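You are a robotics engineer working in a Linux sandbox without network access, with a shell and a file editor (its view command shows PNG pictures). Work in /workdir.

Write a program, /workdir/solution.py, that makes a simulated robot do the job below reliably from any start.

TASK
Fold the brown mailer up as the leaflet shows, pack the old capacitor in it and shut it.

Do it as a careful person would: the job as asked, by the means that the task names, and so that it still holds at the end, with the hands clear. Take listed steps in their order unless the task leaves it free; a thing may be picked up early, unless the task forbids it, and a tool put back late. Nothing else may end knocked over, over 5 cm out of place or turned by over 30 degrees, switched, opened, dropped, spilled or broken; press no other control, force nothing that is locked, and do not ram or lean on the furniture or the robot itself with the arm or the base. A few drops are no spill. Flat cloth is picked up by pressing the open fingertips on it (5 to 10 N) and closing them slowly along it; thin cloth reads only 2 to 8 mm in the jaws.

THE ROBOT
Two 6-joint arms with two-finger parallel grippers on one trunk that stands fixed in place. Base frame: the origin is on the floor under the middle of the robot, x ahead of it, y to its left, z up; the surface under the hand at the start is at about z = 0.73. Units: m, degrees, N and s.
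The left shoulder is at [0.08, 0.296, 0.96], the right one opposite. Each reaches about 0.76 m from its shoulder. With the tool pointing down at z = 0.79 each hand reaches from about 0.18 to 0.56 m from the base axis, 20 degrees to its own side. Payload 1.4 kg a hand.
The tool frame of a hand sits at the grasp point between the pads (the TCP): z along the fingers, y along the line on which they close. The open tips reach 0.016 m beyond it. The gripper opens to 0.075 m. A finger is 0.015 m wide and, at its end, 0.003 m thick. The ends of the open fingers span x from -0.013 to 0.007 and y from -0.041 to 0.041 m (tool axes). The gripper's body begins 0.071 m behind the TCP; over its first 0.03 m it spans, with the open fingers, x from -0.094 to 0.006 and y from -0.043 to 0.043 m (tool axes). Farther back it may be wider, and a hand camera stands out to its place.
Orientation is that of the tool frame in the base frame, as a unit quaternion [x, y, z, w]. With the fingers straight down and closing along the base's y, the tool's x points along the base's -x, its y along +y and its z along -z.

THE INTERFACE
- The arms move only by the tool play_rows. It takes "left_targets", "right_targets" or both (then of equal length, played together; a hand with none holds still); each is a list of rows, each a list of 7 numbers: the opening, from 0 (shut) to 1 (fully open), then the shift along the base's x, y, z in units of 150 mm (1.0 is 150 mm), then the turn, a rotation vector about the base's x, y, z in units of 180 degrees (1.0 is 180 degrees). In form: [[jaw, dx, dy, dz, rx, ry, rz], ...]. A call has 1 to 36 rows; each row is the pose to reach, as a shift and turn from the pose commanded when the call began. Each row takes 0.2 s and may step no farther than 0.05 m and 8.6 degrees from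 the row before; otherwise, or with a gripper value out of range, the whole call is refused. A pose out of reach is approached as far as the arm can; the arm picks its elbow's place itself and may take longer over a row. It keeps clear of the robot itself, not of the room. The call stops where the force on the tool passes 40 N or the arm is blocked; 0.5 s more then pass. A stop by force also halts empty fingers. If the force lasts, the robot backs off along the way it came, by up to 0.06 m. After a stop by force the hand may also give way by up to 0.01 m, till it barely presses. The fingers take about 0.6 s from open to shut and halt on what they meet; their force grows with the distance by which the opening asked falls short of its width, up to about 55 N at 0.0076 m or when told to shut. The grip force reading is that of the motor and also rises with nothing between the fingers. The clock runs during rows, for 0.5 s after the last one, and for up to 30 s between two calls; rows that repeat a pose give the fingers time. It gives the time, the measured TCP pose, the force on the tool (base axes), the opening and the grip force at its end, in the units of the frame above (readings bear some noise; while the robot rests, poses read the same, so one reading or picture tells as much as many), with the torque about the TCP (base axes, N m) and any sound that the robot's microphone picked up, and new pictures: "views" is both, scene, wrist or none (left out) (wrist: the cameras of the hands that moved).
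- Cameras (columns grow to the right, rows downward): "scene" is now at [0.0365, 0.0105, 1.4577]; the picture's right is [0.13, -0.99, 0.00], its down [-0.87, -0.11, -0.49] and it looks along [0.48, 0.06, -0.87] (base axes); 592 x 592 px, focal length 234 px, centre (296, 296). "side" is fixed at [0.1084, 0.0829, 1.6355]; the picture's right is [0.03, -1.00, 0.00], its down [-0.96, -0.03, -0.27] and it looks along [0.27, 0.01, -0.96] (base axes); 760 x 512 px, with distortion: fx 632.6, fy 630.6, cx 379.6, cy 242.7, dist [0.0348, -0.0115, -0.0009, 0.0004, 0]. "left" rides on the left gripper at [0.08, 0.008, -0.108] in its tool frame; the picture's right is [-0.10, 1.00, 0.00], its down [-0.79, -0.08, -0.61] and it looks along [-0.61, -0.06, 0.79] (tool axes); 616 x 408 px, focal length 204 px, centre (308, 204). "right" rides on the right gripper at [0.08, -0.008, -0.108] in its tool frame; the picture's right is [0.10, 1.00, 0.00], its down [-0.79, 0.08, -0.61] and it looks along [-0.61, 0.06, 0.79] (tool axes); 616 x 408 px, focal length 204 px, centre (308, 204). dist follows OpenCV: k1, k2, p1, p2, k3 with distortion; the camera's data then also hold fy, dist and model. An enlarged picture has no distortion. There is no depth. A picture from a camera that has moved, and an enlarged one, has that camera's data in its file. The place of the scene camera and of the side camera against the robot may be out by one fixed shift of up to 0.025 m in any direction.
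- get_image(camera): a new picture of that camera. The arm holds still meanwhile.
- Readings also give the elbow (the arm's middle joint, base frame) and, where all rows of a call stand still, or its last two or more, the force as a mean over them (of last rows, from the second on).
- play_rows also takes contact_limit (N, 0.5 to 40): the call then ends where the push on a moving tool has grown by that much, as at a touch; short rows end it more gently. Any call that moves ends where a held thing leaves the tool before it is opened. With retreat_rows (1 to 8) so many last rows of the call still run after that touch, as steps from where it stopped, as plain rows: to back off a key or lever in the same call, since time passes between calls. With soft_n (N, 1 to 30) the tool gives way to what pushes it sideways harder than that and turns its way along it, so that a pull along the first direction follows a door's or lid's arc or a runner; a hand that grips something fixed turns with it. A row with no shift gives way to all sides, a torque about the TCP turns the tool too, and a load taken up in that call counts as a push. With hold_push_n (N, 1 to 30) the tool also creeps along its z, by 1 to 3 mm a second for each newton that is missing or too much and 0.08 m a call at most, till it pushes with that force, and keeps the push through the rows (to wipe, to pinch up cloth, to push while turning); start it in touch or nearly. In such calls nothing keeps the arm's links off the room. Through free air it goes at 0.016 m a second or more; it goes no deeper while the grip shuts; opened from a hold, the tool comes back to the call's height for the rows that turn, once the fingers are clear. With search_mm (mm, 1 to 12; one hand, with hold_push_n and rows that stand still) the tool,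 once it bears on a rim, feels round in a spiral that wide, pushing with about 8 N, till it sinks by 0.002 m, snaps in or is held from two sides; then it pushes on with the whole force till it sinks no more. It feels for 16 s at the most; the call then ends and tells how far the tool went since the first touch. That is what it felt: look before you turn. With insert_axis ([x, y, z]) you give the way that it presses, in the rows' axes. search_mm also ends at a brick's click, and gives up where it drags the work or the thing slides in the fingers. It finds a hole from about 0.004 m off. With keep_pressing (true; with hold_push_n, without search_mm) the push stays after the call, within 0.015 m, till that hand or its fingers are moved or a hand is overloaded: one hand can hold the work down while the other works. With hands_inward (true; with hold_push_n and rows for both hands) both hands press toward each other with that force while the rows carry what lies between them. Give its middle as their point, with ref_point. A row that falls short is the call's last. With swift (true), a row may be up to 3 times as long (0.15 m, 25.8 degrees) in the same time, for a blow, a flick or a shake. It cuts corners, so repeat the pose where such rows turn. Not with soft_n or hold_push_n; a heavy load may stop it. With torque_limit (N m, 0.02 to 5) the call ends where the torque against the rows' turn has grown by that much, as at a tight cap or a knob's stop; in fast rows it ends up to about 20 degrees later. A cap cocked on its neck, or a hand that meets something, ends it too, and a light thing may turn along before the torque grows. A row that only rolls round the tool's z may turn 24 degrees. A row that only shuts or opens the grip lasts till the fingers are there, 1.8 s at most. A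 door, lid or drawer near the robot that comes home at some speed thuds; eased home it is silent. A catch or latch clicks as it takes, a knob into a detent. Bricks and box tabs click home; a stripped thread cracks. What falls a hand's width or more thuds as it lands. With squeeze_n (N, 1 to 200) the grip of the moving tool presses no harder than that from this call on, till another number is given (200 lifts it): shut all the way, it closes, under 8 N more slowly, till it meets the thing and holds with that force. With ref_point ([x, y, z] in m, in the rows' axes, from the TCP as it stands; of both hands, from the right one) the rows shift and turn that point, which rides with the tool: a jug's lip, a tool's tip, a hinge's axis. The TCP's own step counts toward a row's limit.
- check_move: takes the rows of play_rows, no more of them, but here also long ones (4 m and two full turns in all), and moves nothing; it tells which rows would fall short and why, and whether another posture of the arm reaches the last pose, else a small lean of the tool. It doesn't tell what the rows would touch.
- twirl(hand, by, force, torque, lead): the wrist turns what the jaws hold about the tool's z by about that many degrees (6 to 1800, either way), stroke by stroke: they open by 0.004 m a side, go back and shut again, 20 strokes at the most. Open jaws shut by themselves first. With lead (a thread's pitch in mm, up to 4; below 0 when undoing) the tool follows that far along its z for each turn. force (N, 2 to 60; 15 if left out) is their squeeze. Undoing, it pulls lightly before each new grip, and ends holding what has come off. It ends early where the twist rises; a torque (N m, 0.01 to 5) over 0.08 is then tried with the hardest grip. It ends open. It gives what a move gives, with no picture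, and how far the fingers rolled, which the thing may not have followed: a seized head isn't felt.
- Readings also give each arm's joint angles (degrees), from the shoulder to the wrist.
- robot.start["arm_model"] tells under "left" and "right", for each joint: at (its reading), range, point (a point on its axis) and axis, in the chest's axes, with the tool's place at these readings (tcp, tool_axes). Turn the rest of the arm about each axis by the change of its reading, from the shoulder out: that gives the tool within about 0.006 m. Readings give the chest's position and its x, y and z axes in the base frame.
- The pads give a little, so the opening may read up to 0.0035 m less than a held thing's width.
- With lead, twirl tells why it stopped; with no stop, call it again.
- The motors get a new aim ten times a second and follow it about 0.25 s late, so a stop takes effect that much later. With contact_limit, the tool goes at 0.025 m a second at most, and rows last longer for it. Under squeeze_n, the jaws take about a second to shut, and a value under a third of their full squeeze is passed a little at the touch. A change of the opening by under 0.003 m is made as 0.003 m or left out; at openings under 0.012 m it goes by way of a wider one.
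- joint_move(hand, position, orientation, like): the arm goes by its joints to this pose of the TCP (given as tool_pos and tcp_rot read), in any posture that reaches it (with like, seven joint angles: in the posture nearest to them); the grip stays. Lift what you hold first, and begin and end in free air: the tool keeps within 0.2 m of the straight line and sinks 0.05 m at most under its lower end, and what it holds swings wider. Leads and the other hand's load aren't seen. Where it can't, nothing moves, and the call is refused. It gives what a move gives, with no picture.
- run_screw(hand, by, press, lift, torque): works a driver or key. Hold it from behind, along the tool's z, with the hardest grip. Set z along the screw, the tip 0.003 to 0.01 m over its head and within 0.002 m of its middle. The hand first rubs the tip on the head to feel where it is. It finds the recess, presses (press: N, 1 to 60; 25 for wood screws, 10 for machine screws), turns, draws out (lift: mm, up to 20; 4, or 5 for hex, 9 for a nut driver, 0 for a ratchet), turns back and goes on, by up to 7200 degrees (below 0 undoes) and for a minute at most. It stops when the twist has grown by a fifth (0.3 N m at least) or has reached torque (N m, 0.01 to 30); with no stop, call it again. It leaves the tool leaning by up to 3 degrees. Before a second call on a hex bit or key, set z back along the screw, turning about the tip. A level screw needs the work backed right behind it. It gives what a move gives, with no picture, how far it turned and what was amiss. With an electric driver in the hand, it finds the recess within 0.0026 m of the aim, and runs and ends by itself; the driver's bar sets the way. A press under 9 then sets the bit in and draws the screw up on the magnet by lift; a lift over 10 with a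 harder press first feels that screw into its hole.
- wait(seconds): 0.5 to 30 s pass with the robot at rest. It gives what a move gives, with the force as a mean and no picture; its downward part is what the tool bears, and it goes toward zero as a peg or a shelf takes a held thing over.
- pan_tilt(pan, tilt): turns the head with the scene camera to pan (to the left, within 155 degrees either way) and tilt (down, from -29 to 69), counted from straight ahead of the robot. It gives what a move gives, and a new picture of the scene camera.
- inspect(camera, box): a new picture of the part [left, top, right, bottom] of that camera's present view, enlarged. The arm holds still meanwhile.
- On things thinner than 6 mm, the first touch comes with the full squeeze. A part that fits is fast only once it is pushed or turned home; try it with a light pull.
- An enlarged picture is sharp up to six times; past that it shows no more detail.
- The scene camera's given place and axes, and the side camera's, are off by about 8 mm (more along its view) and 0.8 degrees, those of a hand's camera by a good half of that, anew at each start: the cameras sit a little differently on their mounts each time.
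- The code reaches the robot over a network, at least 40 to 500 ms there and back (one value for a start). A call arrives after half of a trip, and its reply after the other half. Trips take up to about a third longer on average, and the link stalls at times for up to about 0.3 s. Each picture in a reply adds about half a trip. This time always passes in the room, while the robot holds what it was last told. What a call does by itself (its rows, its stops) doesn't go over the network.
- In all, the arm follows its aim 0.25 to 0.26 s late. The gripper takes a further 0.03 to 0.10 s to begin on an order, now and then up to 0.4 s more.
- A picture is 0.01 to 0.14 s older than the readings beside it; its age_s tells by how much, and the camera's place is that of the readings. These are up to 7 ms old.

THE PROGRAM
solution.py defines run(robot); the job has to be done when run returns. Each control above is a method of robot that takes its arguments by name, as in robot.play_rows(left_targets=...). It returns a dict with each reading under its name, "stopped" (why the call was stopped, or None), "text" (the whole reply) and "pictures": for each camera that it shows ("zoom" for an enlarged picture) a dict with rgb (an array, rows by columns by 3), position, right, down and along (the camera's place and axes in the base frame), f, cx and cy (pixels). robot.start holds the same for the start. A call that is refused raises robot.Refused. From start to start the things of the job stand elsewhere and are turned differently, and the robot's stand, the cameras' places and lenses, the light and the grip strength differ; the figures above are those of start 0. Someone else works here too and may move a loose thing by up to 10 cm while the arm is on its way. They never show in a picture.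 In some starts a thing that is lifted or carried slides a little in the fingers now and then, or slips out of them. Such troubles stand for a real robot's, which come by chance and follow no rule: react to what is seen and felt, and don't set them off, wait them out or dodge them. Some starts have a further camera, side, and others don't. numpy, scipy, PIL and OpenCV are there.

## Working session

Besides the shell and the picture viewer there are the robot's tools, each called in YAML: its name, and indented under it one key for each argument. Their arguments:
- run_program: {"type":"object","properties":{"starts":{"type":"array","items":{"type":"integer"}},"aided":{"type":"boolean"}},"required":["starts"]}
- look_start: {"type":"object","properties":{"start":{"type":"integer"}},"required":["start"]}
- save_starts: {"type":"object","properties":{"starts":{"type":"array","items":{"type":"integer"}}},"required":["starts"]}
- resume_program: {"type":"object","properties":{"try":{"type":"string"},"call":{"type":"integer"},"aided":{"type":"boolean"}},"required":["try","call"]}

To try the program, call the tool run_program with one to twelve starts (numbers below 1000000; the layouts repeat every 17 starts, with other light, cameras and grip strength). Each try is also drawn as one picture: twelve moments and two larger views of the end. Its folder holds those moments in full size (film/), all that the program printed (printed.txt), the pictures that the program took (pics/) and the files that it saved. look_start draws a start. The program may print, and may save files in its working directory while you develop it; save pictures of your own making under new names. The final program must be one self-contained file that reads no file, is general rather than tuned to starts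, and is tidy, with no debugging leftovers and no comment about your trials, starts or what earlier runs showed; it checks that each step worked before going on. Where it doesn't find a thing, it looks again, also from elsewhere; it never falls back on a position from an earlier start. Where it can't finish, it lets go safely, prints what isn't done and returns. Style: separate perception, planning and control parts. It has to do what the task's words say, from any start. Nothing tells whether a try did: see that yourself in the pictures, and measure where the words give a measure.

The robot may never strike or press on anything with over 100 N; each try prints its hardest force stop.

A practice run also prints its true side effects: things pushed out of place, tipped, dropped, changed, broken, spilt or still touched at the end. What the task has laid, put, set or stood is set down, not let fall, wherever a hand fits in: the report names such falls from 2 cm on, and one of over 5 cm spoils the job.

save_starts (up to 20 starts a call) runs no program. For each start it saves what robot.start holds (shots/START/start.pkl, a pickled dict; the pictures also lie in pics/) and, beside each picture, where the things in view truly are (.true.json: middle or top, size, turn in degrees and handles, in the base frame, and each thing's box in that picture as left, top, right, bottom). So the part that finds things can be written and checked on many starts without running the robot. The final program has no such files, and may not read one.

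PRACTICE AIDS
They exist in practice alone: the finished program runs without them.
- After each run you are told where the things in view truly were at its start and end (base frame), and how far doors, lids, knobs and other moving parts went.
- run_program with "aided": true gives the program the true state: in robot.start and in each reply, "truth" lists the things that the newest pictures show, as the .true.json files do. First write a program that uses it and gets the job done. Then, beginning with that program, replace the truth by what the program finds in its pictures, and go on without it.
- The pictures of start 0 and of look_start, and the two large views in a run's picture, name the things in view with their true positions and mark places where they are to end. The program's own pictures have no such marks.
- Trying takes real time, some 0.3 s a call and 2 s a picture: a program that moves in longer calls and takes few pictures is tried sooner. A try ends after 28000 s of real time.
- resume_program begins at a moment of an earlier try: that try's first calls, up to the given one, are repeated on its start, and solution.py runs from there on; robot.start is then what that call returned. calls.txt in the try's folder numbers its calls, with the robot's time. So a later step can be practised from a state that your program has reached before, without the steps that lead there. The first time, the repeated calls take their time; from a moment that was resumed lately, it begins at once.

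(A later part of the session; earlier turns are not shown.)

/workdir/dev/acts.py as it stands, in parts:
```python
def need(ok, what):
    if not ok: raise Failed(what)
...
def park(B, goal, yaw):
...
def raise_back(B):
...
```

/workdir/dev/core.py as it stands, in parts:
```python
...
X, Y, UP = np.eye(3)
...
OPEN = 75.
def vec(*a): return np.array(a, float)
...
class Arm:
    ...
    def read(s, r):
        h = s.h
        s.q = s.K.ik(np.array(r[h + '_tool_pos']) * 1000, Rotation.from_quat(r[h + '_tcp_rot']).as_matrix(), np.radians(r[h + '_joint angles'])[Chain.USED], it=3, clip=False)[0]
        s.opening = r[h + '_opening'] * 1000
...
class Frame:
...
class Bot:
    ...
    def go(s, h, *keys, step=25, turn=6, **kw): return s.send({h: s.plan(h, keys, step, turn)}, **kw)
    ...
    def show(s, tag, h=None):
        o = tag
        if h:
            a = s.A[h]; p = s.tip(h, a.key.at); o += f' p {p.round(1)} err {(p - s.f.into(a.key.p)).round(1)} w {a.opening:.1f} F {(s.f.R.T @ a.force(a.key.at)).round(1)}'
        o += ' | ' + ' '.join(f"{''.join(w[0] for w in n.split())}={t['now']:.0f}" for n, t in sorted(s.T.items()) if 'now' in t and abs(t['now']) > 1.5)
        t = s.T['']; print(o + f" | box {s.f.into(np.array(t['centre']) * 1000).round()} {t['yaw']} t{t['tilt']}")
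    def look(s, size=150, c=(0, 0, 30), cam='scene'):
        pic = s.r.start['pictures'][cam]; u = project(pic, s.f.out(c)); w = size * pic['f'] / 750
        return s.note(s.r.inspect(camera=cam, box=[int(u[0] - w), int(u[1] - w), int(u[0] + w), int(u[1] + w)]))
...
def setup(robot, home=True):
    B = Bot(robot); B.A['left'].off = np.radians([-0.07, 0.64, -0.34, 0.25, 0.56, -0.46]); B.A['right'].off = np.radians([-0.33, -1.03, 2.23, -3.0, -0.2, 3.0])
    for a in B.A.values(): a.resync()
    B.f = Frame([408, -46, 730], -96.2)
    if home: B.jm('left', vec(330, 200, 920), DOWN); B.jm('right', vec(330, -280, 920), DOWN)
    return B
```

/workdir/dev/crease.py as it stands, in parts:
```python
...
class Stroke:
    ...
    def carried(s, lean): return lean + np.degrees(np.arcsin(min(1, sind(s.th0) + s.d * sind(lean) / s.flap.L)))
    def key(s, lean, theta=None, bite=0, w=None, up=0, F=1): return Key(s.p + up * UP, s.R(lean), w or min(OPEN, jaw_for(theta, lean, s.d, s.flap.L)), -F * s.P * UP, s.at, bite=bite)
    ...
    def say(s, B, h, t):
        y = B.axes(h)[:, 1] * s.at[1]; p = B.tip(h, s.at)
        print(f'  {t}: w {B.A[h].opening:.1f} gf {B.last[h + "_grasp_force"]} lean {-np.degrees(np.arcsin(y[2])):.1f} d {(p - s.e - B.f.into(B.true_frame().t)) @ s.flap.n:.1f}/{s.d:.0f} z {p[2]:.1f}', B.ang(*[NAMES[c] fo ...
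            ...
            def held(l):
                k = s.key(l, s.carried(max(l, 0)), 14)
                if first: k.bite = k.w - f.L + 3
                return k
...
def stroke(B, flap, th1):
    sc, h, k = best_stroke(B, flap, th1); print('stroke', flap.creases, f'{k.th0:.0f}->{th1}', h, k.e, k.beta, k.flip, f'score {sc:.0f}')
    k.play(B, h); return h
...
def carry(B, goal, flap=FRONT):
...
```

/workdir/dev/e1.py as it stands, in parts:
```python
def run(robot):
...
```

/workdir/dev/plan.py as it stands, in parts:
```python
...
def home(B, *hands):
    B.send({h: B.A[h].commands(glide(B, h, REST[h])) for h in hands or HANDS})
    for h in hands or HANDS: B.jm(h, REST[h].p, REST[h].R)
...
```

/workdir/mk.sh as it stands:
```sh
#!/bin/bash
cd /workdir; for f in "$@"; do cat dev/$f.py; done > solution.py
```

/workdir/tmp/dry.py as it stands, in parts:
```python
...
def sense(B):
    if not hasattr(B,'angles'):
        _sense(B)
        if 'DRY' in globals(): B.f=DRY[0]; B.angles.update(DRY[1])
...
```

```bash
cd /workdir; cat dev/plan.py dev/crease.py dev/push.py
```

```text
def loaded(reach, keys, frame):
    """joint margin and arm balls for keys, with the command's lead under the key's force"""
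    p, R = poses(keys, frame); q, m, C = reach.solve(p, R)
    F = np.array([ZERO if k.F is None else k.F for k in keys]) @ frame.R.T
    if F.any():
        J = reach.jacobian(q, p, R, frame.out(np.array([k.p for k in keys]))); lead = (J * F[:, None]).sum(2) / 1000 * (1 / Arm.KP + Arm.FLEX)
        qc = q + np.degrees(lead); m = np.minimum(m, np.minimum(qc - reach.lim[:, 0], reach.lim[:, 1] - qc).min(1) + 1)
        m = np.min([m, (215 - np.linalg.norm((J * lead[..., None]).sum(1), axis=1)) / 4, (25 - np.degrees(abs(lead)).max(1)) * 2], 0)
    return q, m, C
def rate(B, h, keys, frame, cloud=None, tip=-100, other=None, verbose=False):
    """least margin along the keys (degrees, or mm scaled alike)"""
    q, m, C = loaded(B.A[h].reach, keys, frame); table, body = room_gap(C)
    S = dict(joint=m.min(), table=table.min(), body=(body.min() - 30) / 2)
    if min(S.values()) > -5 or verbose:
        if cloud is not None: S['box'] = min(hand_gap((cloud - k.tcp()) @ k.R, k.w, tip).min() for k in keys) * 1.5
        if other is not None: S['other'] = (arms_gap(C, other).min() - 20) / 2
        if len(B.things): S['things'] = (np.linalg.norm(C[:, :, None] - B.things[:, :3], axis=-1) - RADII[:, None] - B.things[:, 3]).min() / 2
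    if verbose: print('   rate', h, {k: round(float(v)) for k, v in S.items()})
    return min(S.values())
REST = {h: Key(vec(300, s * 300, 960), DOWN, OPEN, ZERO, (0, 0, 0), ZERO) for h, s in (('left', 1), ('right', -1))}
def glide(B, h, key, w=None):
    """by the joints to a key given in the base frame"""
    a = B.A[h]; q1 = np.radians(a.reach.solve(key.tcp()[None], key.R[None])[0][0]); q0 = a.goal; p0, R0 = a.K.fk(q0)
    n = int(max(2, np.degrees(abs(q1 - q0)).max() / 6, norm(key.tcp() - p0) / 35, np.degrees(norm(logm(key.R @ R0.T))) / 6.5)) + 1; rows = []
    for t in np.arange(1, n + 1) / n:
        p, R = a.K.fk(q0 + (q1 - q0) * t); k = Key(p, R, key.w, ZERO, (0, 0, 0), ZERO); rows.append(Key(k.point(key.at), R, key.w, ZERO, key.at, ZERO))
    rows[-1] = Key(key.p, key.R, key.w, ZERO, key.at, ZERO)
    return rows
def travel(B, h, key): B.send({h: B.A[h].commands(glide(B, h, B.f.key(key)))})
def home(B, *hands):
    B.send({h: B.A[h].commands(glide(B, h, REST[h])) for h in hands or HANDS})
    for h in hands or HANDS: B.jm(h, REST[h].p, REST[h].R)
NAMES = {'front': 'front wall', 'back': 'back wall', 'lid': 'lid', 'tuck': 'tuck flap'}
for s_, n_ in ((1, 'right'), (-1, 'left')):
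    for a_, b_ in (('front ear', 'front ear'), ('back ear', 'back ear'), ('outer', 'outer wall'), ('top', 'wall top'), ('inner', 'inner wall'), ('wing', 'lid wing')): NAMES[a_, s_] = f'{n_} {b_}'
def sense(B):
    """box frame and angles from the truth"""
    B.note(B.r.wait(seconds=0.5)); T = {t['name'].replace('brown mailer', '').strip(): t for t in B.last['truth']}
    if len(T) < 17:
        B.note(B.r.get_image(camera='scene')); T = {t['name'].replace('brown mailer', '').strip(): t for t in B.last['truth']}
    P = [(0, 0)]; Q = [T['']['centre'][:2]]
    for n, p in (('front wall', (0, -54)), ('back wall', (0, 54)), ('right outer wall', (93.3, 0)), ('left outer wall', (-93.3, 0))):
        if n in T: P.append(p); Q.append(T[n]['pivot'][:2])
    P = np.array(P, float); Q = np.array(Q) * 1000; p, q = P - P.mean(0), Q - Q.mean(0)
    yaw = np.degrees(np.arctan2((p[:, 0] * q[:, 1] - p[:, 1] * q[:, 0]).sum(), (p * q).sum()))
    B.f = Frame(vec(*(Q.mean(0) - Rz(yaw)[:2, :2] @ P.mean(0)), TABLE), yaw)
    B.angles = {k: B.T[n]['now'] if n in B.T else 0. for k, n in NAMES.items()}
def setup(robot, resumed=False):
    st = pickle.load(open('/workdir/shots/12/start.pkl', 'rb')) if 'arm_model' not in robot.start else robot.start
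    for k in ('arm_model', 'pictures'):
        if not robot.start.get(k): robot.start[k] = st[k]
    B = Bot(robot); B.A['left'].off = np.radians([-0.07, 0.64, -0.34, 0.25, 0.56, -0.46]); B.A['right'].off = np.radians([-0.33, -1.03, 2.23, -3.0, -0.2, 3.0])
    for a in B.A.values(): a.resync(); a.reach = Reach(a.K)
    B.things = np.zeros((0, 4))
    for h in HANDS: B.jm(h, REST[h].p, REST[h].R)
    sense(B); return B
def jaw_for(theta, lean, d, L):
    """opening at which the outer finger holds the flap at theta"""
    a = theta - lean
    if a <= 90: return L * cosd(a) + 1.5 * sind(a) + d * cosd(lean) - 3 * sind(lean)
    return (d * sind(theta) - 1) / sind(a)
def sprung(theta): return max(0., 2 / 3 * (theta - 20))
class Flap:
    def __init__(s, creases, spots, head, L, press, squeeze): s.creases = creases; s.spots = [vec(*p, 0) for p in spots]; s.head = head; s.n = Rz(head) @ X; s.L = L; s.P = press; s.C = squeeze
    def angle(s, B): return sum(B.angles[c] for c in s.creases)
FRONT = Flap(['front'], [(-45, -54), (45, -54)], 90, 51.2, 27, 17)
TUCK = Flap(['tuck'], [(-25, 209.8), (25, 209.8)], -90, 45.2, 25, 16)
INNER = {s: Flap([('top', s), ('inner', s)], [(s * 148, 0)], 90 + 90 * s, 53, 20, 11) for s in (1, -1)}
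class Stroke:
    """one stroke of the jaws on a flap: the inner finger pins the blank, the outer one raises the flap"""
    TOP = 48
    def __init__(s, flap, e, beta, flip, th0, th1):
        s.flap = flap; s.e = e; s.beta = beta; s.flip = flip; s.th0 = th0; s.th1 = th1
        R = s.R(0); s.at = (0 if beta == 0 else 6 if R[2, 0] < 0 else -7, np.sign(R[:, 1] @ flap.n), 16)
        s.d = min(OPEN - flap.L * cosd(th0) - 4.5, 54); s.p = e + s.d * flap.n + 3 * UP
        s.P = flap.P if th0 < 50 else 22
    def R(s, lean): return grip(s.flap.head, lean, s.beta, s.flip)
    def carried(s, lean): return lean + np.degrees(np.arcsin(min(1, sind(s.th0) + s.d * sind(lean) / s.flap.L)))
    def key(s, lean, theta=None, bite=0, w=None, up=0, F=1): return Key(s.p + up * UP, s.R(lean), w or min(OPEN, jaw_for(theta, lean, s.d, s.flap.L)), -F * s.P * UP, s.at, bite=bite)
    def outline(s): return [s.key(0, w=OPEN, up=80, F=0), s.key(-3, w=OPEN), s.key(s.TOP / 2, s.carried(s.TOP / 2)), s.key(s.TOP, s.carried(s.TOP))]
    def say(s, B, h, t):
        y = B.axes(h)[:, 1] * s.at[1]; p = B.tip(h, s.at)
        print(f'  {t}: w {B.A[h].opening:.1f} gf {B.last[h + "_grasp_force"]} lean {-np.degrees(np.arcsin(y[2])):.1f} d {(p - s.e - B.f.into(B.true_frame().t)) @ s.flap.n:.1f}/{s.d:.0f} z {p[2]:.1f}', B.ang(*[NAMES[c] for c in s.flap.creases]))
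    def play(s, B, h):
        first = s.th0 < 15; l0 = -4 if first else 0; f = s.flap; high = f.L * sind(s.th0) + 20
        travel(B, h, s.key(l0, w=OPEN, up=80, F=0))
        B.go(h, *[s.key(l0, w=OPEN, up=u, F=0) for u in (high, 6, 2, -2)], s.key(l0, w=OPEN, F=.1), s.key(l0, w=OPEN), step=10)
        if s.th0 < 50:
            def held(l):
                k = s.key(l, s.carried(max(l, 0)), 14)
                if first: k.bite = k.w - f.L + 3
                return k
            B.go(h, *[held(l0)] * 5, squeeze_n=f.C); s.say(B, h, 'shut')
            B.go(h, *[held(l) for l in (l0 / 2, 0, 3, 6, 10, 14, 18)])
            t = s.carried(s.TOP); B.go(h, *[held(l) for l in np.linspace(22, s.TOP, 8)], squeeze_n=f.C * .6); s.say(B, h, f'top {t:.0f}')
        else:
            t = max(s.th0 + 25, 115)
            B.go(h, *[s.key(l, s.th0 + (t - s.th0) * l / s.TOP) for l in np.linspace(0, s.TOP, 12)], squeeze_n=30); s.say(B, h, f'top {t:.0f} w {B.A[h].key.w:.1f}')
        if not first:
            B.go(h, s.key(s.TOP, s.th1), s.key(s.TOP, s.th1), step=2, squeeze_n=30); s.say(B, h, f'to {s.th1} w {B.A[h].key.w:.1f}'); t = s.th1
        back = [held(l) for l in np.linspace(s.TOP, s.TOP * .45, 7)] if first else [s.key(s.TOP * .4, w=OPEN)]
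        B.go(h, *back, s.key(s.TOP * .3, w=OPEN), step=3, turn=4)
        B.go(h, s.key(0, w=OPEN, F=0), s.key(0, w=OPEN, up=80, F=0))
        for c in f.creases: B.angles[c] = sprung(t / len(f.creases))
def best_stroke(B, flap, th1, frame=None, hands=HANDS, angles=None):
    angles = angles or B.angles; th0 = sum(angles[c] for c in flap.creases); out = []
    up = [n for n, (R, t) in placements(angles).items() if R[2, 2] < .99 and n not in flap.creases and PANELS[n][0] not in flap.creases]
    cloud = box_cloud(angles, up) if up else None
    for h in hands:
        for e in flap.spots:
            for beta in range(-40, 41, 10):
                for flip in (1, -1):
                    k = Stroke(flap, e, beta, flip, th0, th1)
                    out.append((min(rate(B, h, k.outline(), frame or B.f, cloud), 12) - abs(beta) / 15, h, k))
    return max(out, key=lambda o: o[0])
def stroke(B, flap, th1):
    sc, h, k = best_stroke(B, flap, th1); print('stroke', flap.creases, f'{k.th0:.0f}->{th1}', h, k.e, k.beta, k.flip, f'score {sc:.0f}')
    k.play(B, h); return h
def pinch_key(flap, e, beta, flip, z, w, lean=0): return Key(e + z * UP, grip(flap.head, lean, beta, flip), w, ZERO, TIP, ZERO)
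def between(a, b, turn, t):
    """frames from a to b; the yaw changes by turn"""
    return Frame(a.t + (b.t - a.t) * t, a.yaw + turn * t)
def carry_keys(key, a, b, turn):
    n = int(max(abs(turn) / 5, norm(b.t - a.t) / 20)) + 1
    return [between(a, b, turn, t).key(key) for t in np.arange(n + 1) / n]
def wrap(a): return (a + 180) % 360 - 180
def carry(B, goal, flap=FRONT):
    turn = wrap(goal.yaw - B.f.yaw); out = []; cloud = B.f.out(box_cloud(B.angles, [n for n in PANELS if n not in flap.creases]))
    for h in HANDS:
        for e in flap.spots:
            for beta in range(-40, 41, 10):
                for flip in (1, -1):
                    ends = [B.f.key(pinch_key(flap, e, beta, flip, z, 40)) for z in (100, 20)]
                    keys = ends + carry_keys(pinch_key(flap, e, beta, flip, 20, 3), B.f, goal, turn)[::3] + [goal.key(pinch_key(flap, e, beta, flip, z, 40)) for z in (20, 100)]
                    out.append((min(rate(B, h, keys, Frame()), rate(B, h, ends, Frame(), cloud), 12) - abs(beta) / 15, h, e, beta, flip))
    sc, h, e, beta, flip = max(out, key=lambda o: o[0]); print('carry', h, e, beta, flip, f'score {sc:.0f}')
    K = lambda z, w: pinch_key(flap, e, beta, flip, z, w)
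    travel(B, h, K(100, 40)); B.go(h, K(20, 40), step=15); B.go(h, K(20, 0), K(20, 0), squeeze_n=25)
    B.send({h: B.A[h].commands(carry_keys(K(21, 0), B.f, goal, turn))}); B.f = goal
    B.go(h, K(20, 30), K(20, 30), K(100, 30)); return h
def aim(cam, lx, ly):
    """hand pointing down, its camera toward azimuth cam, its top leaning by (lx, ly) degrees"""
    return expm(np.radians([-ly, lx, 0])) @ Rz(cam + 180) @ DOWN
def finger_points():
    """edges of the two shut fingers, from the middle of the tip"""
    u = np.arange(0, 60, 1.5); thick = 3 + np.maximum(0.13 * u, 3.5 + 0.43 * (u - 27))
    return np.vstack([np.c_[x + 0 * u, side * thick, -u] for x in (6, -7 - 0.8 * u) for side in (1, -1)])
FINGERS = finger_points()
OUTLINES = {n: np.array(v[3], 'f4') for n, v in PANELS.items()}
def inside(name, P):
    A = OUTLINES[name]; D = np.roll(A, -1, 0) - A; px, py = P[:, :1], P[:, 1:2]
    crossing = (A[:, 1] > py) != (A[:, 1] + D[:, 1] > py)
    return (crossing & (px < A[:, 0] + (py - A[:, 1]) * D[:, 0] / np.where(D[:, 1] == 0, 1, D[:, 1]))).sum(1) % 2 == 1
def touch(angles, name, spot, R, force=0., gap=0.):
    """key at which the shut fingers touch the outside of a panel, their tip over a spot of the flat blank"""
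    Q, t = placements(angles)[name]; P = FINGERS @ (Q.T @ R).T + vec(*spot, 0)
    depth = P[inside(name, P), 2].max() + 1.5 + gap
    return Key(t + Q @ vec(*spot, -depth), R, 0., force * Q[:, 2], TIP, ZERO)
def blend(knots, t):
    """aim() between knots (t, cam, lx, ly)"""
    K = np.array(knots, float); return aim(*[np.interp(t, K[:, 0], K[:, i]) for i in (1, 2, 3)])
def lifted(key, by, along=None):
    """the key without force, drawn back along the fingers or another way"""
    return Key(key.p + by * (-key.R[:, 2] if along is None else along), key.R, key.w, ZERO, key.at, ZERO)
def press_key(spot, R, force):
    """shut fingers pressing on a level spot"""
    return Key(vec(*spot) - UP * (FINGERS @ R.T)[:, 2].min(), R, 0., -force * UP, TIP, ZERO)
```

```bash
cd /workdir; cat dev/acts.py dev/e1.py; cat tmp/dry.py; cat tmp/opt.py
```

```text
def need(ok, what):
    if not ok: raise Failed(what)
def cap_key(c, yaw, beta, flip, w, up=0., z=22.): return Key(vec(*c[:2], TABLE + z + up), grip(yaw + 90, 0, beta, flip), w, ZERO, (0, 0, 0), ZERO)
def park(B, goal, yaw):
    t = B.T['old capacitor']; c = np.array(t['centre']) * 1000; f = B.f; B.f = Frame(); h = 'right'; out = []
    for beta in range(-40, 41, 10):
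        for flip in (1, -1):
            for y1 in (yaw, yaw + 180):
                keys = [cap_key(p, y, beta, flip, OPEN, u) for p, y in ((c, t['yaw']), (goal, y1)) for u in (0, 70)]
                out.append((min(rate(B, h, keys, B.f), 12) - abs(beta) / 15 - abs(wrap(y1 - t['yaw'])) / 100, beta, flip, y1))
    sc, beta, flip, y1 = max(out); print('park score', round(sc), beta, flip)
    K = lambda p, y, w, u: cap_key(p, y, beta, flip, w, u)
    travel(B, h, K(c, t['yaw'], OPEN, 70)); B.go(h, K(c, t['yaw'], OPEN, 0), step=15); B.go(h, K(c, t['yaw'], 0, 0), squeeze_n=30)
    B.go(h, K(c, t['yaw'], 0, 40)); print('held', B.A[h].opening, B.A[h].force().round(1))
    B.go(h, K(goal, y1, 0, 40), K(goal, y1, 0, 10), K(goal, y1, 0, -2), K(goal, y1, 0, -2), K(goal, y1, OPEN, 0), K(goal, y1, OPEN, 0), K(goal, y1, OPEN, 70)); B.f = f; home(B, h)
def hold_on(B, h, key):
    light = Key(key.p - 2 * UP, key.R, key.w, ZERO, key.at)
    travel(B, h, lifted(key, 90)); B.go(h, lifted(key, 8), lifted(key, 3), light, key, step=15)
def let_go(B, h):
    key = B.A[h].key; B.send({h: B.A[h].commands(fill(key, [lifted(key, 0), lifted(key, 90)]))})
def raise_back(B):
    knots = [(0, 336, 40, 38), (90, 311, 23, 34), (162, 319, 19, 32)]; x0 = -45
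    def key(t, lid, panel, y, F, gap=0): return touch({**B.angles, 'back': t, 'lid': lid}, panel, (x0, y), blend(knots, t), F, gap)
    hold = press_key((-135, -15, 3), aim(301, -15, -38), 15); first = key(0, 0, 'tuck', 243, 0); print('first', first.p)
    first.p[2] = max(first.p[2], 3 - (FINGERS @ first.R.T)[:, 2].min())
    path = [key(*a) for a in ((5, 4, 'tuck', 242, 2), (15, 10, 'tuck', 240, 2), (30, 12, 'tuck', 238, 2), (48, 12, 'tuck', 235, 2), (65, 12, 'tuck', 232, 2), (78, 10, 'lid', 195, 2.5),
        (90, 9, 'lid', 160, 3), (103, 8, 'lid', 150, 3.2), (115, 7, 'lid', 140, 3.5), (128, 5, 'lid', 130, 4), (140, 3, 'lid', 118, 5), (150, 0, 'back', 100, 7), (162, -12, 'back', 98, 8))]
    print('score', rate(B, 'right', [first] + path, B.f, verbose=True), rate(B, 'left', [hold], B.f, verbose=True))
    hold_on(B, 'left', hold); B.show('hold', 'left')
    out = lifted(first, 25, Y); travel(B, 'right', lifted(out, 70, UP)); B.go('right', lifted(out, 10, UP), out, first, step=12); B.show('under', 'right')
    for part in (path[:3], path[3:5], path[5:7], path[7:9], path[9:11], path[11:]):
        B.go('right', *part, step=12); B.show(' push', 'right')
    B.settle('right'); B.show(' settled', 'right')
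    B.go('right', key(140, 0, 'back', 98, 4), key(115, 0, 'back', 98, 2), key(95, 0, 'back', 98, 0, 8), lifted(key(95, 0, 'back', 98, 0, 15), 90), step=12)
    let_go(B, 'left'); B.angles['back'] = 95
def run(robot):
    B=setup(robot)
    park(B,vec(330,-370),0)
    for t in (70,125,162):
        h=stroke(B,FRONT,t); sense(B); B.show('rest'); need(B.angles['front']>15,'front')
    if B.angles['front']<90: h=stroke(B,FRONT,164); sense(B); B.show('rest')
    home(B,h); need(B.angles['front']>70,'front')
    h=carry(B,Frame([410,58,730],-150)); home(B,h); sense(B); B.show('carried')
    h=stroke(B,TUCK,70); home(B,h); sense(B); B.show('rest'); need(B.angles['tuck']>15,'tuck')
    for s in (1,-1):
        h=stroke(B,INNER[s],75); home(B,h); sense(B); B.show('rest')
    raise_back(B); home(B); sense(B); B.show('back'); need(B.angles['back']>70,'back')
    h=carry(B,Frame([430,0,730],-90)); home(B,h); sense(B); B.show('carried')
    B.look(250)
# dry run of solution.py against a perfect fake robot (reach check only)
import sys,pickle,json,io,contextlib,numpy as np
exec(open('solution.py').read())
sid=int(sys.argv[1]) if len(sys.argv)>1 else 12
st=pickle.load(open(f'shots/{sid}/start.pkl','rb')); st['truth']=sum([json.load(open(f))['things'] for f in __import__('glob').glob(f'shots/{sid}/pics/*.true.json')],[])
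class Fake:
    start=st
    class Refused(Exception): pass
    def __init__(s):
        s.K={h:Chain(st,h) for h in HANDS}; s.q={h:np.radians(st[h+'_joint angles'])[Chain.USED] for h in HANDS}; s.n=0; s.rows=0
    def rep(s):
        r=dict(st); r['text']=''; r['stopped']=None; s.n+=1
        for h in HANDS:
            p,R=s.K[h].fk(s.q[h]); r[h+'_tool_pos']=p/1000; r[h+'_tcp_rot']=Rotation.from_matrix(R).as_quat(); r[h+'_joint angles']=np.insert(np.degrees(s.q[h]),2,0)
        return r
    def joint_move(s,hand,position,orientation,**k):
        s.q[hand]=s.K[hand].ik(np.array(position)*1000,Rotation.from_quat(orientation).as_matrix(),s.q[hand])[0]; return s.rep()
    def play_rows(s,**k):
        for h in HANDS:
            p0,R0=s.K[h].fk(s.q[h]); prev=np.zeros(7)
            for row in k.get(h+'_targets',[]):
                row=np.array(row); s.rows+=1
                assert np.linalg.norm(row[1:4]-prev[1:4])*.15<.05,('step',h,s.n)
                assert np.degrees(np.linalg.norm(logm(expm(row[4:]*np.pi)@expm(prev[4:]*np.pi).T)))<8.6,('turn',h,s.n); prev=row
                s.q[h],e=s.K[h].ik(p0+row[1:4]*150,expm(row[4:]*np.pi)@R0,s.q[h])
                if e>1: print('LIMIT',h,s.n,np.degrees(s.q[h]).round(),file=sys.stderr)
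        return s.rep()
    def __getattr__(s,n): return lambda **k:s.rep()
_sense=sense
def sense(B):
    if not hasattr(B,'angles'):
        _sense(B)
        if 'DRY' in globals(): B.f=DRY[0]; B.angles.update(DRY[1])
F=Fake(); buf=io.StringIO()
try:
    with contextlib.redirect_stdout(buf): run(F)
finally: print('\n'.join(l for l in buf.getvalue().split('\n') if 'score' in l or 'rate' in l))
print('dry ok',F.n,'calls',F.rows,'rows')
import pickle,sys,time,numpy as np
for f in ('core','box','plan','crease','push'): exec(open(f'/workdir/dev/{f}.py').read())
st=pickle.load(open('/workdir/shots/12/start.pkl','rb'))
class Rb: start=st
B=Bot(Rb); B.things=np.zeros((0,4))
for a in B.A.values(): a.reach=Reach(a.K)
FLAT={c:0. for c in CREASES}
def margins(h, keys, clouds, frame, other=None, tip=14):
    q,m,C=loaded(B.A[h].reach,keys,frame); table,body=room_gap(C)
    S=dict(joint=m.min(),table=table.min(),body=(body.min()-30)/2,box=min(hand_gap((c-k.tcp())@k.R,k.w,tip).min() for k,c in zip(keys,clouds))*1.5)
    if other is not None: n=min(len(C),len(other)) if len(other)>1 else len(C); S['other']=(arms_gap(C[:n],other[:n]).min()-20)/2
    return S,C
def soft(S): return -3*np.log(sum(np.exp(-np.clip(v,-200,16)/3) for v in S.values()))
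def search(f, x0, sig, n=3000, seed=0):
    rng=np.random.default_rng(seed); N=len(x0); lam=24; mu=12; w=np.log(mu+.5)-np.log(np.arange(1,mu+1)); w/=w.sum(); me=1/(w@w)
    cc=4/(N+4); cs=(me+2)/(N+me+5); c1=2/((N+1.3)**2+me); cm=min(1-c1,2*(me-2+1/me)/((N+2)**2+me)); ds=1+cs
    m=np.zeros(N); C=np.eye(N); pc=np.zeros(N); ps=np.zeros(N); s=1.; x0=np.array(x0,float); sig=np.array(sig,float); best=(-1e9,x0)
    for g in range(n//lam):
        D,V=np.linalg.eigh(C); D=np.sqrt(np.maximum(D,1e-12)); Z=rng.normal(size=(lam,N)); Yv=(Z*D)@V.T
        v=np.array([f(x0+sig*(m+s*y))[0]-.04*((m+s*y)**2).sum() for y in Yv]); o=np.argsort(-v)[:mu]
        if v[o[0]]>best[0]: best=(v[o[0]],x0+sig*(m+s*Yv[o[0]]))
        y=w@Yv[o]; m=m+s*y; ps=(1-cs)*ps+np.sqrt(cs*(2-cs)*me)*(V@(w@Z[o])); pc=(1-cc)*pc+np.sqrt(cc*(2-cc)*me)*y
        C=(1-c1-cm)*C+c1*np.outer(pc,pc)+cm*(Yv[o].T*w)@Yv[o]; s*=np.exp(cs/ds*(np.linalg.norm(ps)/np.sqrt(N)-1))
    x=best[1].round(); v,S=f(x); return round(float(v),1),x.astype(int).tolist(),{k:round(float(u)) for k,u in S.items()}
def worst(*SS): return {k:min(S[k] for S in SS) for k in SS[0]}
```

View /workdir/start0/pics/000_side.png

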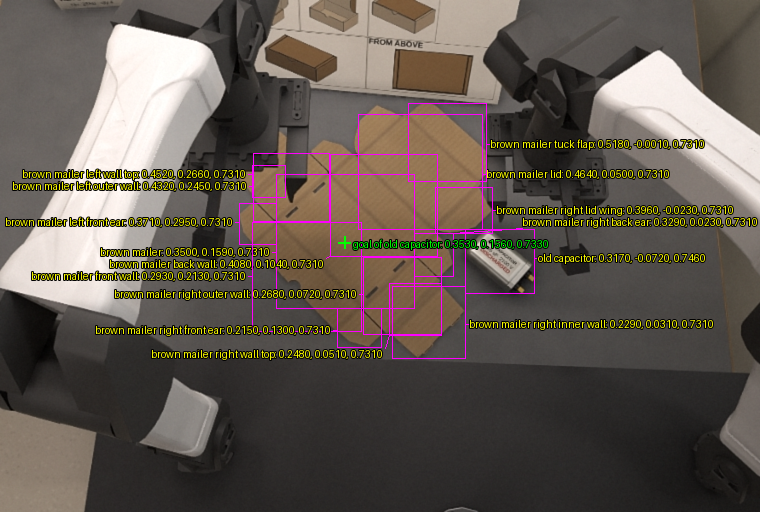

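```bash
cd /workdir; ls runs | tail -3; cat runs/035*/printed.txt | tail -40; cat dev/flat.py; cat v.sh
```

```text
033_start12
034_start12
035_start12
park score 11 0 1
held 51.8 [-0.  -0.7  4.8]
stroke ['front'] 0->70 right [ 45. -54.   0.] 30 -1 score 6
  shut: w 63.7 gf 14.0 lean -2.3 d 15.8/19 z 1.5 [0.0]
  top 64: w 46.1 gf 0.0 lean 50.9 d 4.3/19 z 12.7 [21.2]
rest | fw=21 | box [0. 0. 2.] -96.0 t0
stroke ['front'] 21->125 right [ 45. -54.   0.] 30 -1 score 5
  shut: w 65.0 gf 15.0 lean -0.1 d 20.0/23 z 1.0 [21.2]
  top 92: w 46.5 gf 7.8 lean 52.1 d 6.3/23 z 13.8 [78.9]
  NOTE ['stopped in row 3 (right hand): the force on the tool passed its limit at 40 N (the readings are from after the stop); the commanded pose is now the measured one']
Traceback (most recent call last):
  File "solution.py", line 498, in run
    h=stroke(B,FRONT,t); sense(B); B.show('rest'); need(B.angles['front']>15,'front')
  File "solution.py", line 409, in stroke
    k.play(B, h); return h
    ~~~~~~^^^^^^
  File "solution.py", line 391, in play
    B.go(h, s.key(s.TOP, s.th1), s.key(s.TOP, s.th1), step=2, squeeze_n=30); s.say(B, h, f'to {s.th1} w {B.A[h].key.w:.1f}'); t = s.th1
    ~~~~^^^^^^^^^^^^^^^^^^^^^^^^^^^^^^^^^^^^^^^^^^^^^^^^^^^^^^^^^^^^^^^^^^^
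  File "solution.py", line 170, in go
    def go(s, h, *keys, step=25, turn=6, **kw): return s.send({h: s.plan(h, keys, step, turn)}, **kw)
                                                       ~~~~~~^^^^^^^^^^^^^^^^^^^^^^^^^^^^^^^^^^^^^^^^
  File "solution.py", line 160, in send
    raise Failed(r['stopped'])
<run_path>.Failed: stopped in row 3 (right hand): the force on the tool passed its limit at 40 N (the readings are from after the stop); the commanded pose is now the measured one
HALF=[(0,-95),(5.5,-96.3),(9.3,-100),(10.6,-105.2),(90,-105.2),(90,-103.5),(115.5,-102.5),(140,-88),(140,-62),(136,-57.5),(136,-55.5),(145,-55.5),(145,-52),(201,-49),(201,-38),(204,-37),(204,-20),(201,-19),
(201,19),(204,20),(204,37),(201,38),(201,49),(145,52),(145,55.5),(136,55.5),(136,57.5),(140,62),(140,87.5),(115.5,102),(90,103.5),(90,105),(83,105),(83,108),(92,110),(103,119.5),(115,135),(124.5,152),(124.5,188),(83,203),(83,210),(78,210),(78,233),(76.3,241.4),(71.6,248.6),(64.4,253.3),(56,255),(0,255)]
OUTLINE=np.array(HALF+[(-x,y) for x,y in HALF[-2:0:-1]],float)/1000
SLOTS=[np.array([(sx*87.2+a,sy*28.3+b) for a,b in ((-2.3,-11.2),(-2.3,11.2),(2.3,11.2),(2.3,-11.2))])/1000 for sx in(-1,1) for sy in(-1,1)]
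def edge_samples(polys,step=0.004):
    P=[];T=[]
    for poly in polys:
        for a,b in zip(poly,np.roll(poly,-1,0)):
            L=np.linalg.norm(b-a)
            if L<0.007: continue
            n=max(1,int((L-0.003)/step))
            for k in range(n): P.append(a+(b-a)*(0.0015+(L-0.003)*(k+.5)/n)/L); T.append((b-a)/L)
    return np.array(P),np.array(T)
def brownness(rgb):
    f=cv2.GaussianBlur(rgb.astype('f4'),(0,0),0.7)
    return (f[...,0]-f[...,2])/(f[...,0]+f[...,2]+30), f
def sample(im,uv): return cv2.remap(im,uv[...,0].astype('f4'),uv[...,1].astype('f4'),cv2.INTER_LINEAR,borderMode=cv2.BORDER_CONSTANT,borderValue=np.nan)
def fit_flat(pic,Rw,tw,draw=None,ranges=(30,20,12,8,5,3,3)):
    """pose of the blank (in the picture's nominal base frame)"""
    B,f=brownness(pic['rgb']); RB=f[...,0]-f[...,2]; Y=f.mean(2)
    P,T=edge_samples([OUTLINE]+SLOTS); N=np.c_[T[:,1],-T[:,0]]
    P=np.c_[P,np.full(len(P),0.0015)];T=np.c_[T,0*T[:,0]];N=np.c_[N,0*N[:,0]]
    cam=np.array(pic['position']); C=np.array([pic['right'],pic['down'],pic['along']])
    for rg in ranges:
        Q=P.copy()
        facing=((cam-(P@Rw.T+tw))*(N@Rw.T)).sum(1)>0
        Q[facing,2]=-0.0015
        W=Q@Rw.T+tw; uv=project(pic,W); t=project(pic,W+1e-3*T@Rw.T)-uv; t/=np.linalg.norm(t,axis=1)[:,None]
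        n=np.c_[t[:,1],-t[:,0]]; n*=np.sign((n*(project(pic,W+1e-3*N@Rw.T)-uv)).sum(1))[:,None]
        s=np.arange(-rg-3,rg+3.01,0.5); U=uv[:,None]+s[None,:,None]*n[:,None]
        b=sample(B,U); y=sample(Y,U)
        g=np.nan_to_num(b[:,:-6]-b[:,6:]); g[np.nan_to_num(y[:,6:])<45]=0
        k=g.argmax(1); ok=(g.max(1)>0.06)&(k>0)&(k<g.shape[1]-1)&(((W-cam)@C[2])>0.03)
        i=np.arange(len(k)); km=np.clip(k,1,g.shape[1]-2)
        a,m,c=g[i,km-1],g[i,km],g[i,km+1]
        d=s[km+3]+0.25*np.clip((a-c)/(a-2*m+c-1e-9),-1,1)
        J=np.zeros((len(P),6))
        for j in range(6):
            e=np.eye(3)[j%3]*1e-4
            J[:,j]=((project(pic,W+(e if j<3 else np.cross(e,W-tw)))-uv)*n).sum(1)/1e-4
        x=np.zeros(6)
        for _ in range(8):
            res=d-J@x; w=ok/(1+(res/max(0.7,rg/5))**2)
            x=np.linalg.solve(J.T@(J*w[:,None])+np.diag([1e3]*3+[1e2]*3),J.T@(w*d))
        tw=tw+x[:3]; Rw=rv(x[3:])@Rw
    res=d-J@x; good=ok&(abs(res)<1.5)
    if draw is not None:
        im=pic['rgb'][...,::-1].copy()
        for u,gd in zip(uv,good):
            if abs(u).max()<3000: cv2.circle(im,tuple(int(v) for v in u.round()),1,(0,255,0) if gd else (0,0,255),-1)
        draw.append(im)
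    return Rw,tw,good.sum(),res[good].std()
#!/bin/bash
# v.sh cols scale idx...   montage of the newest run's pictures (idx into sorted non-start pictures)
cd /workdir; rm -f tmp/a.png; python3 - "$@" <<'P'
import sys,glob,os;sys.path.insert(0,'tmp');from mont import mont
d=os.environ.get('RUN') or sorted(glob.glob('runs/*'),key=os.path.getmtime)[-1]
F=[f for f in sorted(glob.glob(d+'/pics/*.png'),key=lambda f:int(os.path.basename(f).split('_')[0])) if '/000_' not in f]
print(d,len(F))
I=[int(a) for a in sys.argv[3:]] or range(len(F))
mont([F[i] for i in I],'tmp/a.png',int(sys.argv[1]),float(sys.argv[2]))
P
```

```bash
cd /workdir; python3 - <<'P'
import re
s=open('dev/crease.py').read()
s=s.replace("-F * s.P * UP, s.at, bite=bite)","F * s.P * (s.flap.n * s.SIDE * (F == 1) - UP), s.at, bite=bite)")
s=s.replace("    TOP = 48\n","    TOP = 48; SIDE = .2\n")
old=s[s.index("            B.go(h, *[held(l) for l in (l0 / 2"):s.index("        B.go(h, s.key(0, w=OPEN, F=0)")]
new='''            B.go(h, *[held(l) for l in (l0 / 2, 0, 3, 6, 10, 14)])
            B.go(h, *[held(l) for l in (18, 22, 26)], squeeze_n=f.C * .7); s.say(B, h, 'mid')
            t = s.carried(s.TOP); B.go(h, *[held(l) for l in np.linspace(30, s.TOP, 6)], squeeze_n=f.C * .42); s.say(B, h, f'top {t:.0f}')
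            back = [held(l) for l in np.linspace(s.TOP, s.TOP * .45, 7)]
        else:
            t = max(s.th0 + 25, 115)
            B.go(h, *[s.key(l, s.th0 + (t - s.th0) * l / s.TOP) for l in np.linspace(0, s.TOP, 12)], squeeze_n=14); s.say(B, h, f'top {t:.0f} w {B.A[h].key.w:.1f}')
            t = s.th1; B.go(h, s.key(s.TOP, t), s.key(s.TOP, t), step=2); s.say(B, h, f'to {t} w {B.A[h].key.w:.1f}')
            back = [s.key(s.TOP * .4, w=OPEN)]
        B.go(h, *back, s.key(s.TOP * .3, w=OPEN), step=3, turn=4)
'''
s=s.replace(old,new).replace("if s.th0 < 50:","if s.th0 < 42:").replace("flap.P if th0 < 50","flap.P if th0 < 42").replace("51.2, 27, 17","51.2, 26, 17")
open('dev/crease.py','w').write(s)
open('dev/e1.py','w').write('''def run(robot):
    B=setup(robot)
    park(B,vec(330,-370),0)
    for i in range(6):
        a=B.angles['front']
        if a>88: break
        h=stroke(B,FRONT,140 if a<65 else 165); sense(B); B.show('rest')
    home(B,h); need(B.angles['front']>70,'front')
    h=carry(B,Frame([410,58,730],-150)); home(B,h); sense(B); B.show('carried')
    h=stroke(B,TUCK,70); home(B,h); sense(B); B.show('rest'); need(B.angles['tuck']>15,'tuck')
    for s in (1,-1):
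        h=stroke(B,INNER[s],75); home(B,h); sense(B); B.show('rest')
    raise_back(B); home(B); sense(B); B.show('back'); need(B.angles['back']>70,'back')
    h=carry(B,Frame([430,0,730],-90)); home(B,h); sense(B); B.show('carried')
    B.look(250)
''')
P
./mk.sh core box plan crease push acts e1; python3 tmp/dry.py 2>&1 | tail -20
```

```text
park score 11 0 1
stroke ['front'] 0->140 right [-45. -54.   0.] 40 -1 score 3
stroke ['front'] 30->140 right [-45. -54.   0.] 40 -1 score 3
stroke ['front'] 59->140 right [ 45. -54.   0.] 40 -1 score 4
stroke ['front'] 80->165 right [ 45. -54.   0.] 40 -1 score 4
carry right [ 45. -54.   0.] 20 -1 score 11
stroke ['tuck'] 0->70 right [ 25.  209.8   0. ] -30 1 score 6
stroke [('top', 1), ('inner', 1)] 0->75 left [148.   0.   0.] 0 1 score 6
stroke [('top', -1), ('inner', -1)] 0->75 left [-148.    0.    0.] 20 -1 score 6
   rate right {'joint': 15, 'table': 31, 'body': 73}
   rate left {'joint': 19, 'table': 49, 'body': 86}
score 14.86105973807535 19.252098824743882
carry right [ 45. -54.   0.] 20 -1 score 11
dry ok 103 calls 817 rows
```

run_program:
  starts: [12]
  aided: true

```text
start 12: the program crashed; ended at 79 s after 34 calls; force stops 1, the hardest at 40 N; side effects: return box is still touched; return box front is still touched; picture: runs/036_start12/film.png
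truly, at the start (base frame, m): brown mailer middle [0.408, -0.046, 0.731], turned -96.0 degrees; old capacitor middle [0.505, -0.298, 0.746], turned -76.0 degrees; brown mailer inside top [0.412, -0.046, 0.733], turned -96.0 degrees; brown mailer left front ear middle [0.343, 0.076, 0.731], turned to -0.0 degrees (shut 90.0, open 0.0); brown mailer left outer wall middle [0.421, 0.073, 0.731], turned to -0.0 degrees (shut 90.0, open 0.0); brown mailer front wall middle [0.329, -0.037, 0.731], turned to 0.0 degrees (shut 90.0, open 0.0); brown mailer left wall top middle [0.424, 0.101, 0.731], turned to 0.0 degrees (shut 90.0, open 0.0); brown mailer left inner wall middle [0.427, 0.129, 0.731], turned to 0.0 degrees (shut 90.0, open 0.0); brown mailer left back ear middle [0.498, 0.059, 0.731], turned to 0.0 degrees (shut 90.0, open 0.0); brown mailer right inner wall middle [0.389, -0.221, 0.731], turned to 0.0 degrees (shut 90.0, open 0.0); brown mailer right front ear middle [0.318, -0.15, 0.731], turned to -0.0 degrees (shut 90.0, open 0.0); brown mailer right wall top middle [0.392, -0.193, 0.731], turned to 0.0 degrees (shut 90.0, open 0.0); brown mailer back wall middle [0.487, -0.054, 0.731], turned to -0.0 degrees (shut 90.0, open 0.0); brown mailer right outer wall middle [0.395, -0.164, 0.731], turned to -0.0 degrees (shut 90.0, open 0.0); brown mailer right back ear middle [0.473, -0.167, 0.731], turned to 0.0 degrees (shut 90.0, open 0.0); brown mailer left lid wing middle [0.577, 0.037, 0.731], turned to 0.0 degrees (shut 90.0, open 0.0)
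truly, at the end (base frame, m): brown mailer middle [0.404, -0.045, 0.733], turned -97.0 degrees; old capacitor middle [0.332, -0.373, 0.746], turned 0.0 degrees; brown mailer inside top [0.408, -0.046, 0.734], turned -97.0 degrees; brown mailer front wall middle [0.36, -0.04, 0.757], turned to 112.0 degrees (shut 90.0, open 0.0); brown mailer right front ear middle [0.346, -0.152, 0.756], turned to -0.0 degrees (shut 90.0, open 0.0); brown mailer right outer wall middle [0.39, -0.163, 0.733], turned to 0.3 degrees (shut 90.0, open 0.0); brown mailer right wall top middle [0.386, -0.192, 0.733], turned to 0.0 degrees (shut 90.0, open 0.0); brown mailer back wall middle [0.483, -0.055, 0.732], turned to 1.3 degrees (shut 90.0, open 0.0); brown mailer right back ear middle [0.468, -0.167, 0.732], turned to 0.0 degrees (shut 90.0, open 0.0); brown mailer right inner wall middle [0.383, -0.22, 0.733], turned to -0.0 degrees (shut 90.0, open 0.0); brown mailer left front ear middle [0.374, 0.073, 0.756], turned to 0.0 degrees (shut 90.0, open 0.0); brown mailer left outer wall middle [0.419, 0.073, 0.733], turned to 0.0 degrees (shut 90.0, open 0.0); brown mailer right lid wing middle [0.549, -0.164, 0.732], turned to 0.1 degrees (shut 90.0, open 0.0); brown mailer lid middle [0.56, -0.064, 0.732], turned to 0.6 degrees (shut 90.0, open 0.0); brown mailer left back ear middle [0.495, 0.058, 0.732], turned to 0.0 degrees (shut 90.0, open 0.0); brown mailer left wall top middle [0.422, 0.102, 0.733], turned to -0.0 degrees (shut 90.0, open 0.0)
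truly, parts that move: brown mailer left front ear turns from 90 (shut) to 0 (open) degrees: -0 at the start, -0 to -0 on the way, 0 at the end; brown mailer left outer wall turns from 90 (shut) to 0 (open) degrees: -0 at the start, -0 to -0 on the way, 0 at the end; brown mailer front wall turns from 90 (shut) to 0 (open) degrees: 0 at the start, 0 to 112 on the way, 112 at the end; brown mailer left wall top turns from 90 (shut) to 0 (open) degrees: 0 at the start, 0 to 0 on the way, -0 at the end; brown mailer left inner wall turns from 90 (shut) to 0 (open) degrees: 0 at the start, 0 to 0 on the way, -0 at the end; brown mailer left back ear turns from 90 (shut) to 0 (open) degrees: 0 at the start, 0 to 0 on the way, 0 at the end; brown mailer right inner wall turns from 90 (shut) to 0 (open) degrees: 0 at the start, 0 to 0 on the way, -0 at the end; brown mailer right front ear turns from 90 (shut) to 0 (open) degrees: -0 at the start, -0 to -0 on the way, -0 at the end
park score 11 0 1
held 51.8 [ 0.  -0.7  4.6]
stroke ['front'] 0->140 right [-45. -54.   0.] 40 -1 score 3
  shut: w 65.8 gf 13.8 lean -2.0 d 19.6/19 z 3.0 [0.0]
  mid: w 62.4 gf 12.2 lean 26.4 d 17.2/19 z 6.4 [35.3]
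  top 64: w 51.7 gf 6.7 lean 50.8 d 7.8/19 z 13.4 [56.7]
rest | fw=27 | box [0. 0. 2.] -96.0 t0
stroke ['front'] 27->140 right [-45. -54.   0.] 40 -1 score 3
  shut: w 66.9 gf 14.7 lean -0.5 d 25.4/25 z 2.9 [27.2]
  mid: w 48.1 gf 5.4 lean 28.7 d 10.0/25 z 9.5 [61.9]
  top 102: w 40.8 gf 13.4 lean 53.6 d 3.1/25 z 15.3 [83.5]
rest | fw=43 | box [ 0. -0.  2.] -96.0 t0
stroke ['front'] 43->140 right [ 45. -54.   0.] 40 -1 score 4
  NOTE ['stopped in row 12 (right hand): the force on the tool passed its limit at 40 N (the readings are from after the stop); the commanded pose is now the measured one']
Traceback (most recent call last):
  File "solution.py", line 501, in run
    h=stroke(B,FRONT,140 if a<65 else 165); sense(B); B.show('rest')
  File "solution.py", line 410, in stroke
    k.play(B, h); return h
    ~~~~~~^^^^^^
  File "solution.py", line 391, in play
    B.go(h, *[s.key(l, s.th0 + (t - s.th0) * l / s.TOP) for l in np.linspace(0, s.TOP, 12)], squeeze_n=14); s.say(B, h, f'top {t:.0f} w {B.A[h].key.w:.1f}')
    ~~~~^^^^^^^^^^^^^^^^^^^^^^^^^^^^^^^^^^^^^^^^^^^^^^^^^^^^^^^^^^^^^^^^^^^^^^^^^^^^^^^^^^^^^^^^^^^^^^^^^^
  File "solution.py", line 170, in go
    def go(s, h, *keys, step=25, turn=6, **kw): return s.send({h: s.plan(h, keys, step, turn)}, **kw)
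                                                       ~~~~~~^^^^^^^^^^^^^^^^^^^^^^^^^^^^^^^^^^^^^^^^
  File "solution.py", line 160, in send
    raise Failed(r['stopped'])
<run_path>.Failed: stopped in row 12 (right hand): the force on the tool passed its limit at 40 N (the readings are from after the stop); the commanded pose is now the measured one
```

```bash
cd /workdir; ls runs/036_start12 runs/036_start12/film; tail -5 runs/036_start12/calls.txt | cut -c1-300
```

```text
runs/036_start12:
calls.txt
film
film.png
pics
printed.txt
solution.py

runs/036_start12/film:
00_0s.png
01_4s.png
02_18s.png
03_25s.png
04_31s.png
05_37s.png
06_46s.png
07_52s.png
08_58s.png
09_65s.png
10_75s.png
11_79s.png
30 68.9 s wait
31 69.2 s get_image
32 70.8 s play_rows
33 75.0 s play_rows
34 78.5 s play_rows
```

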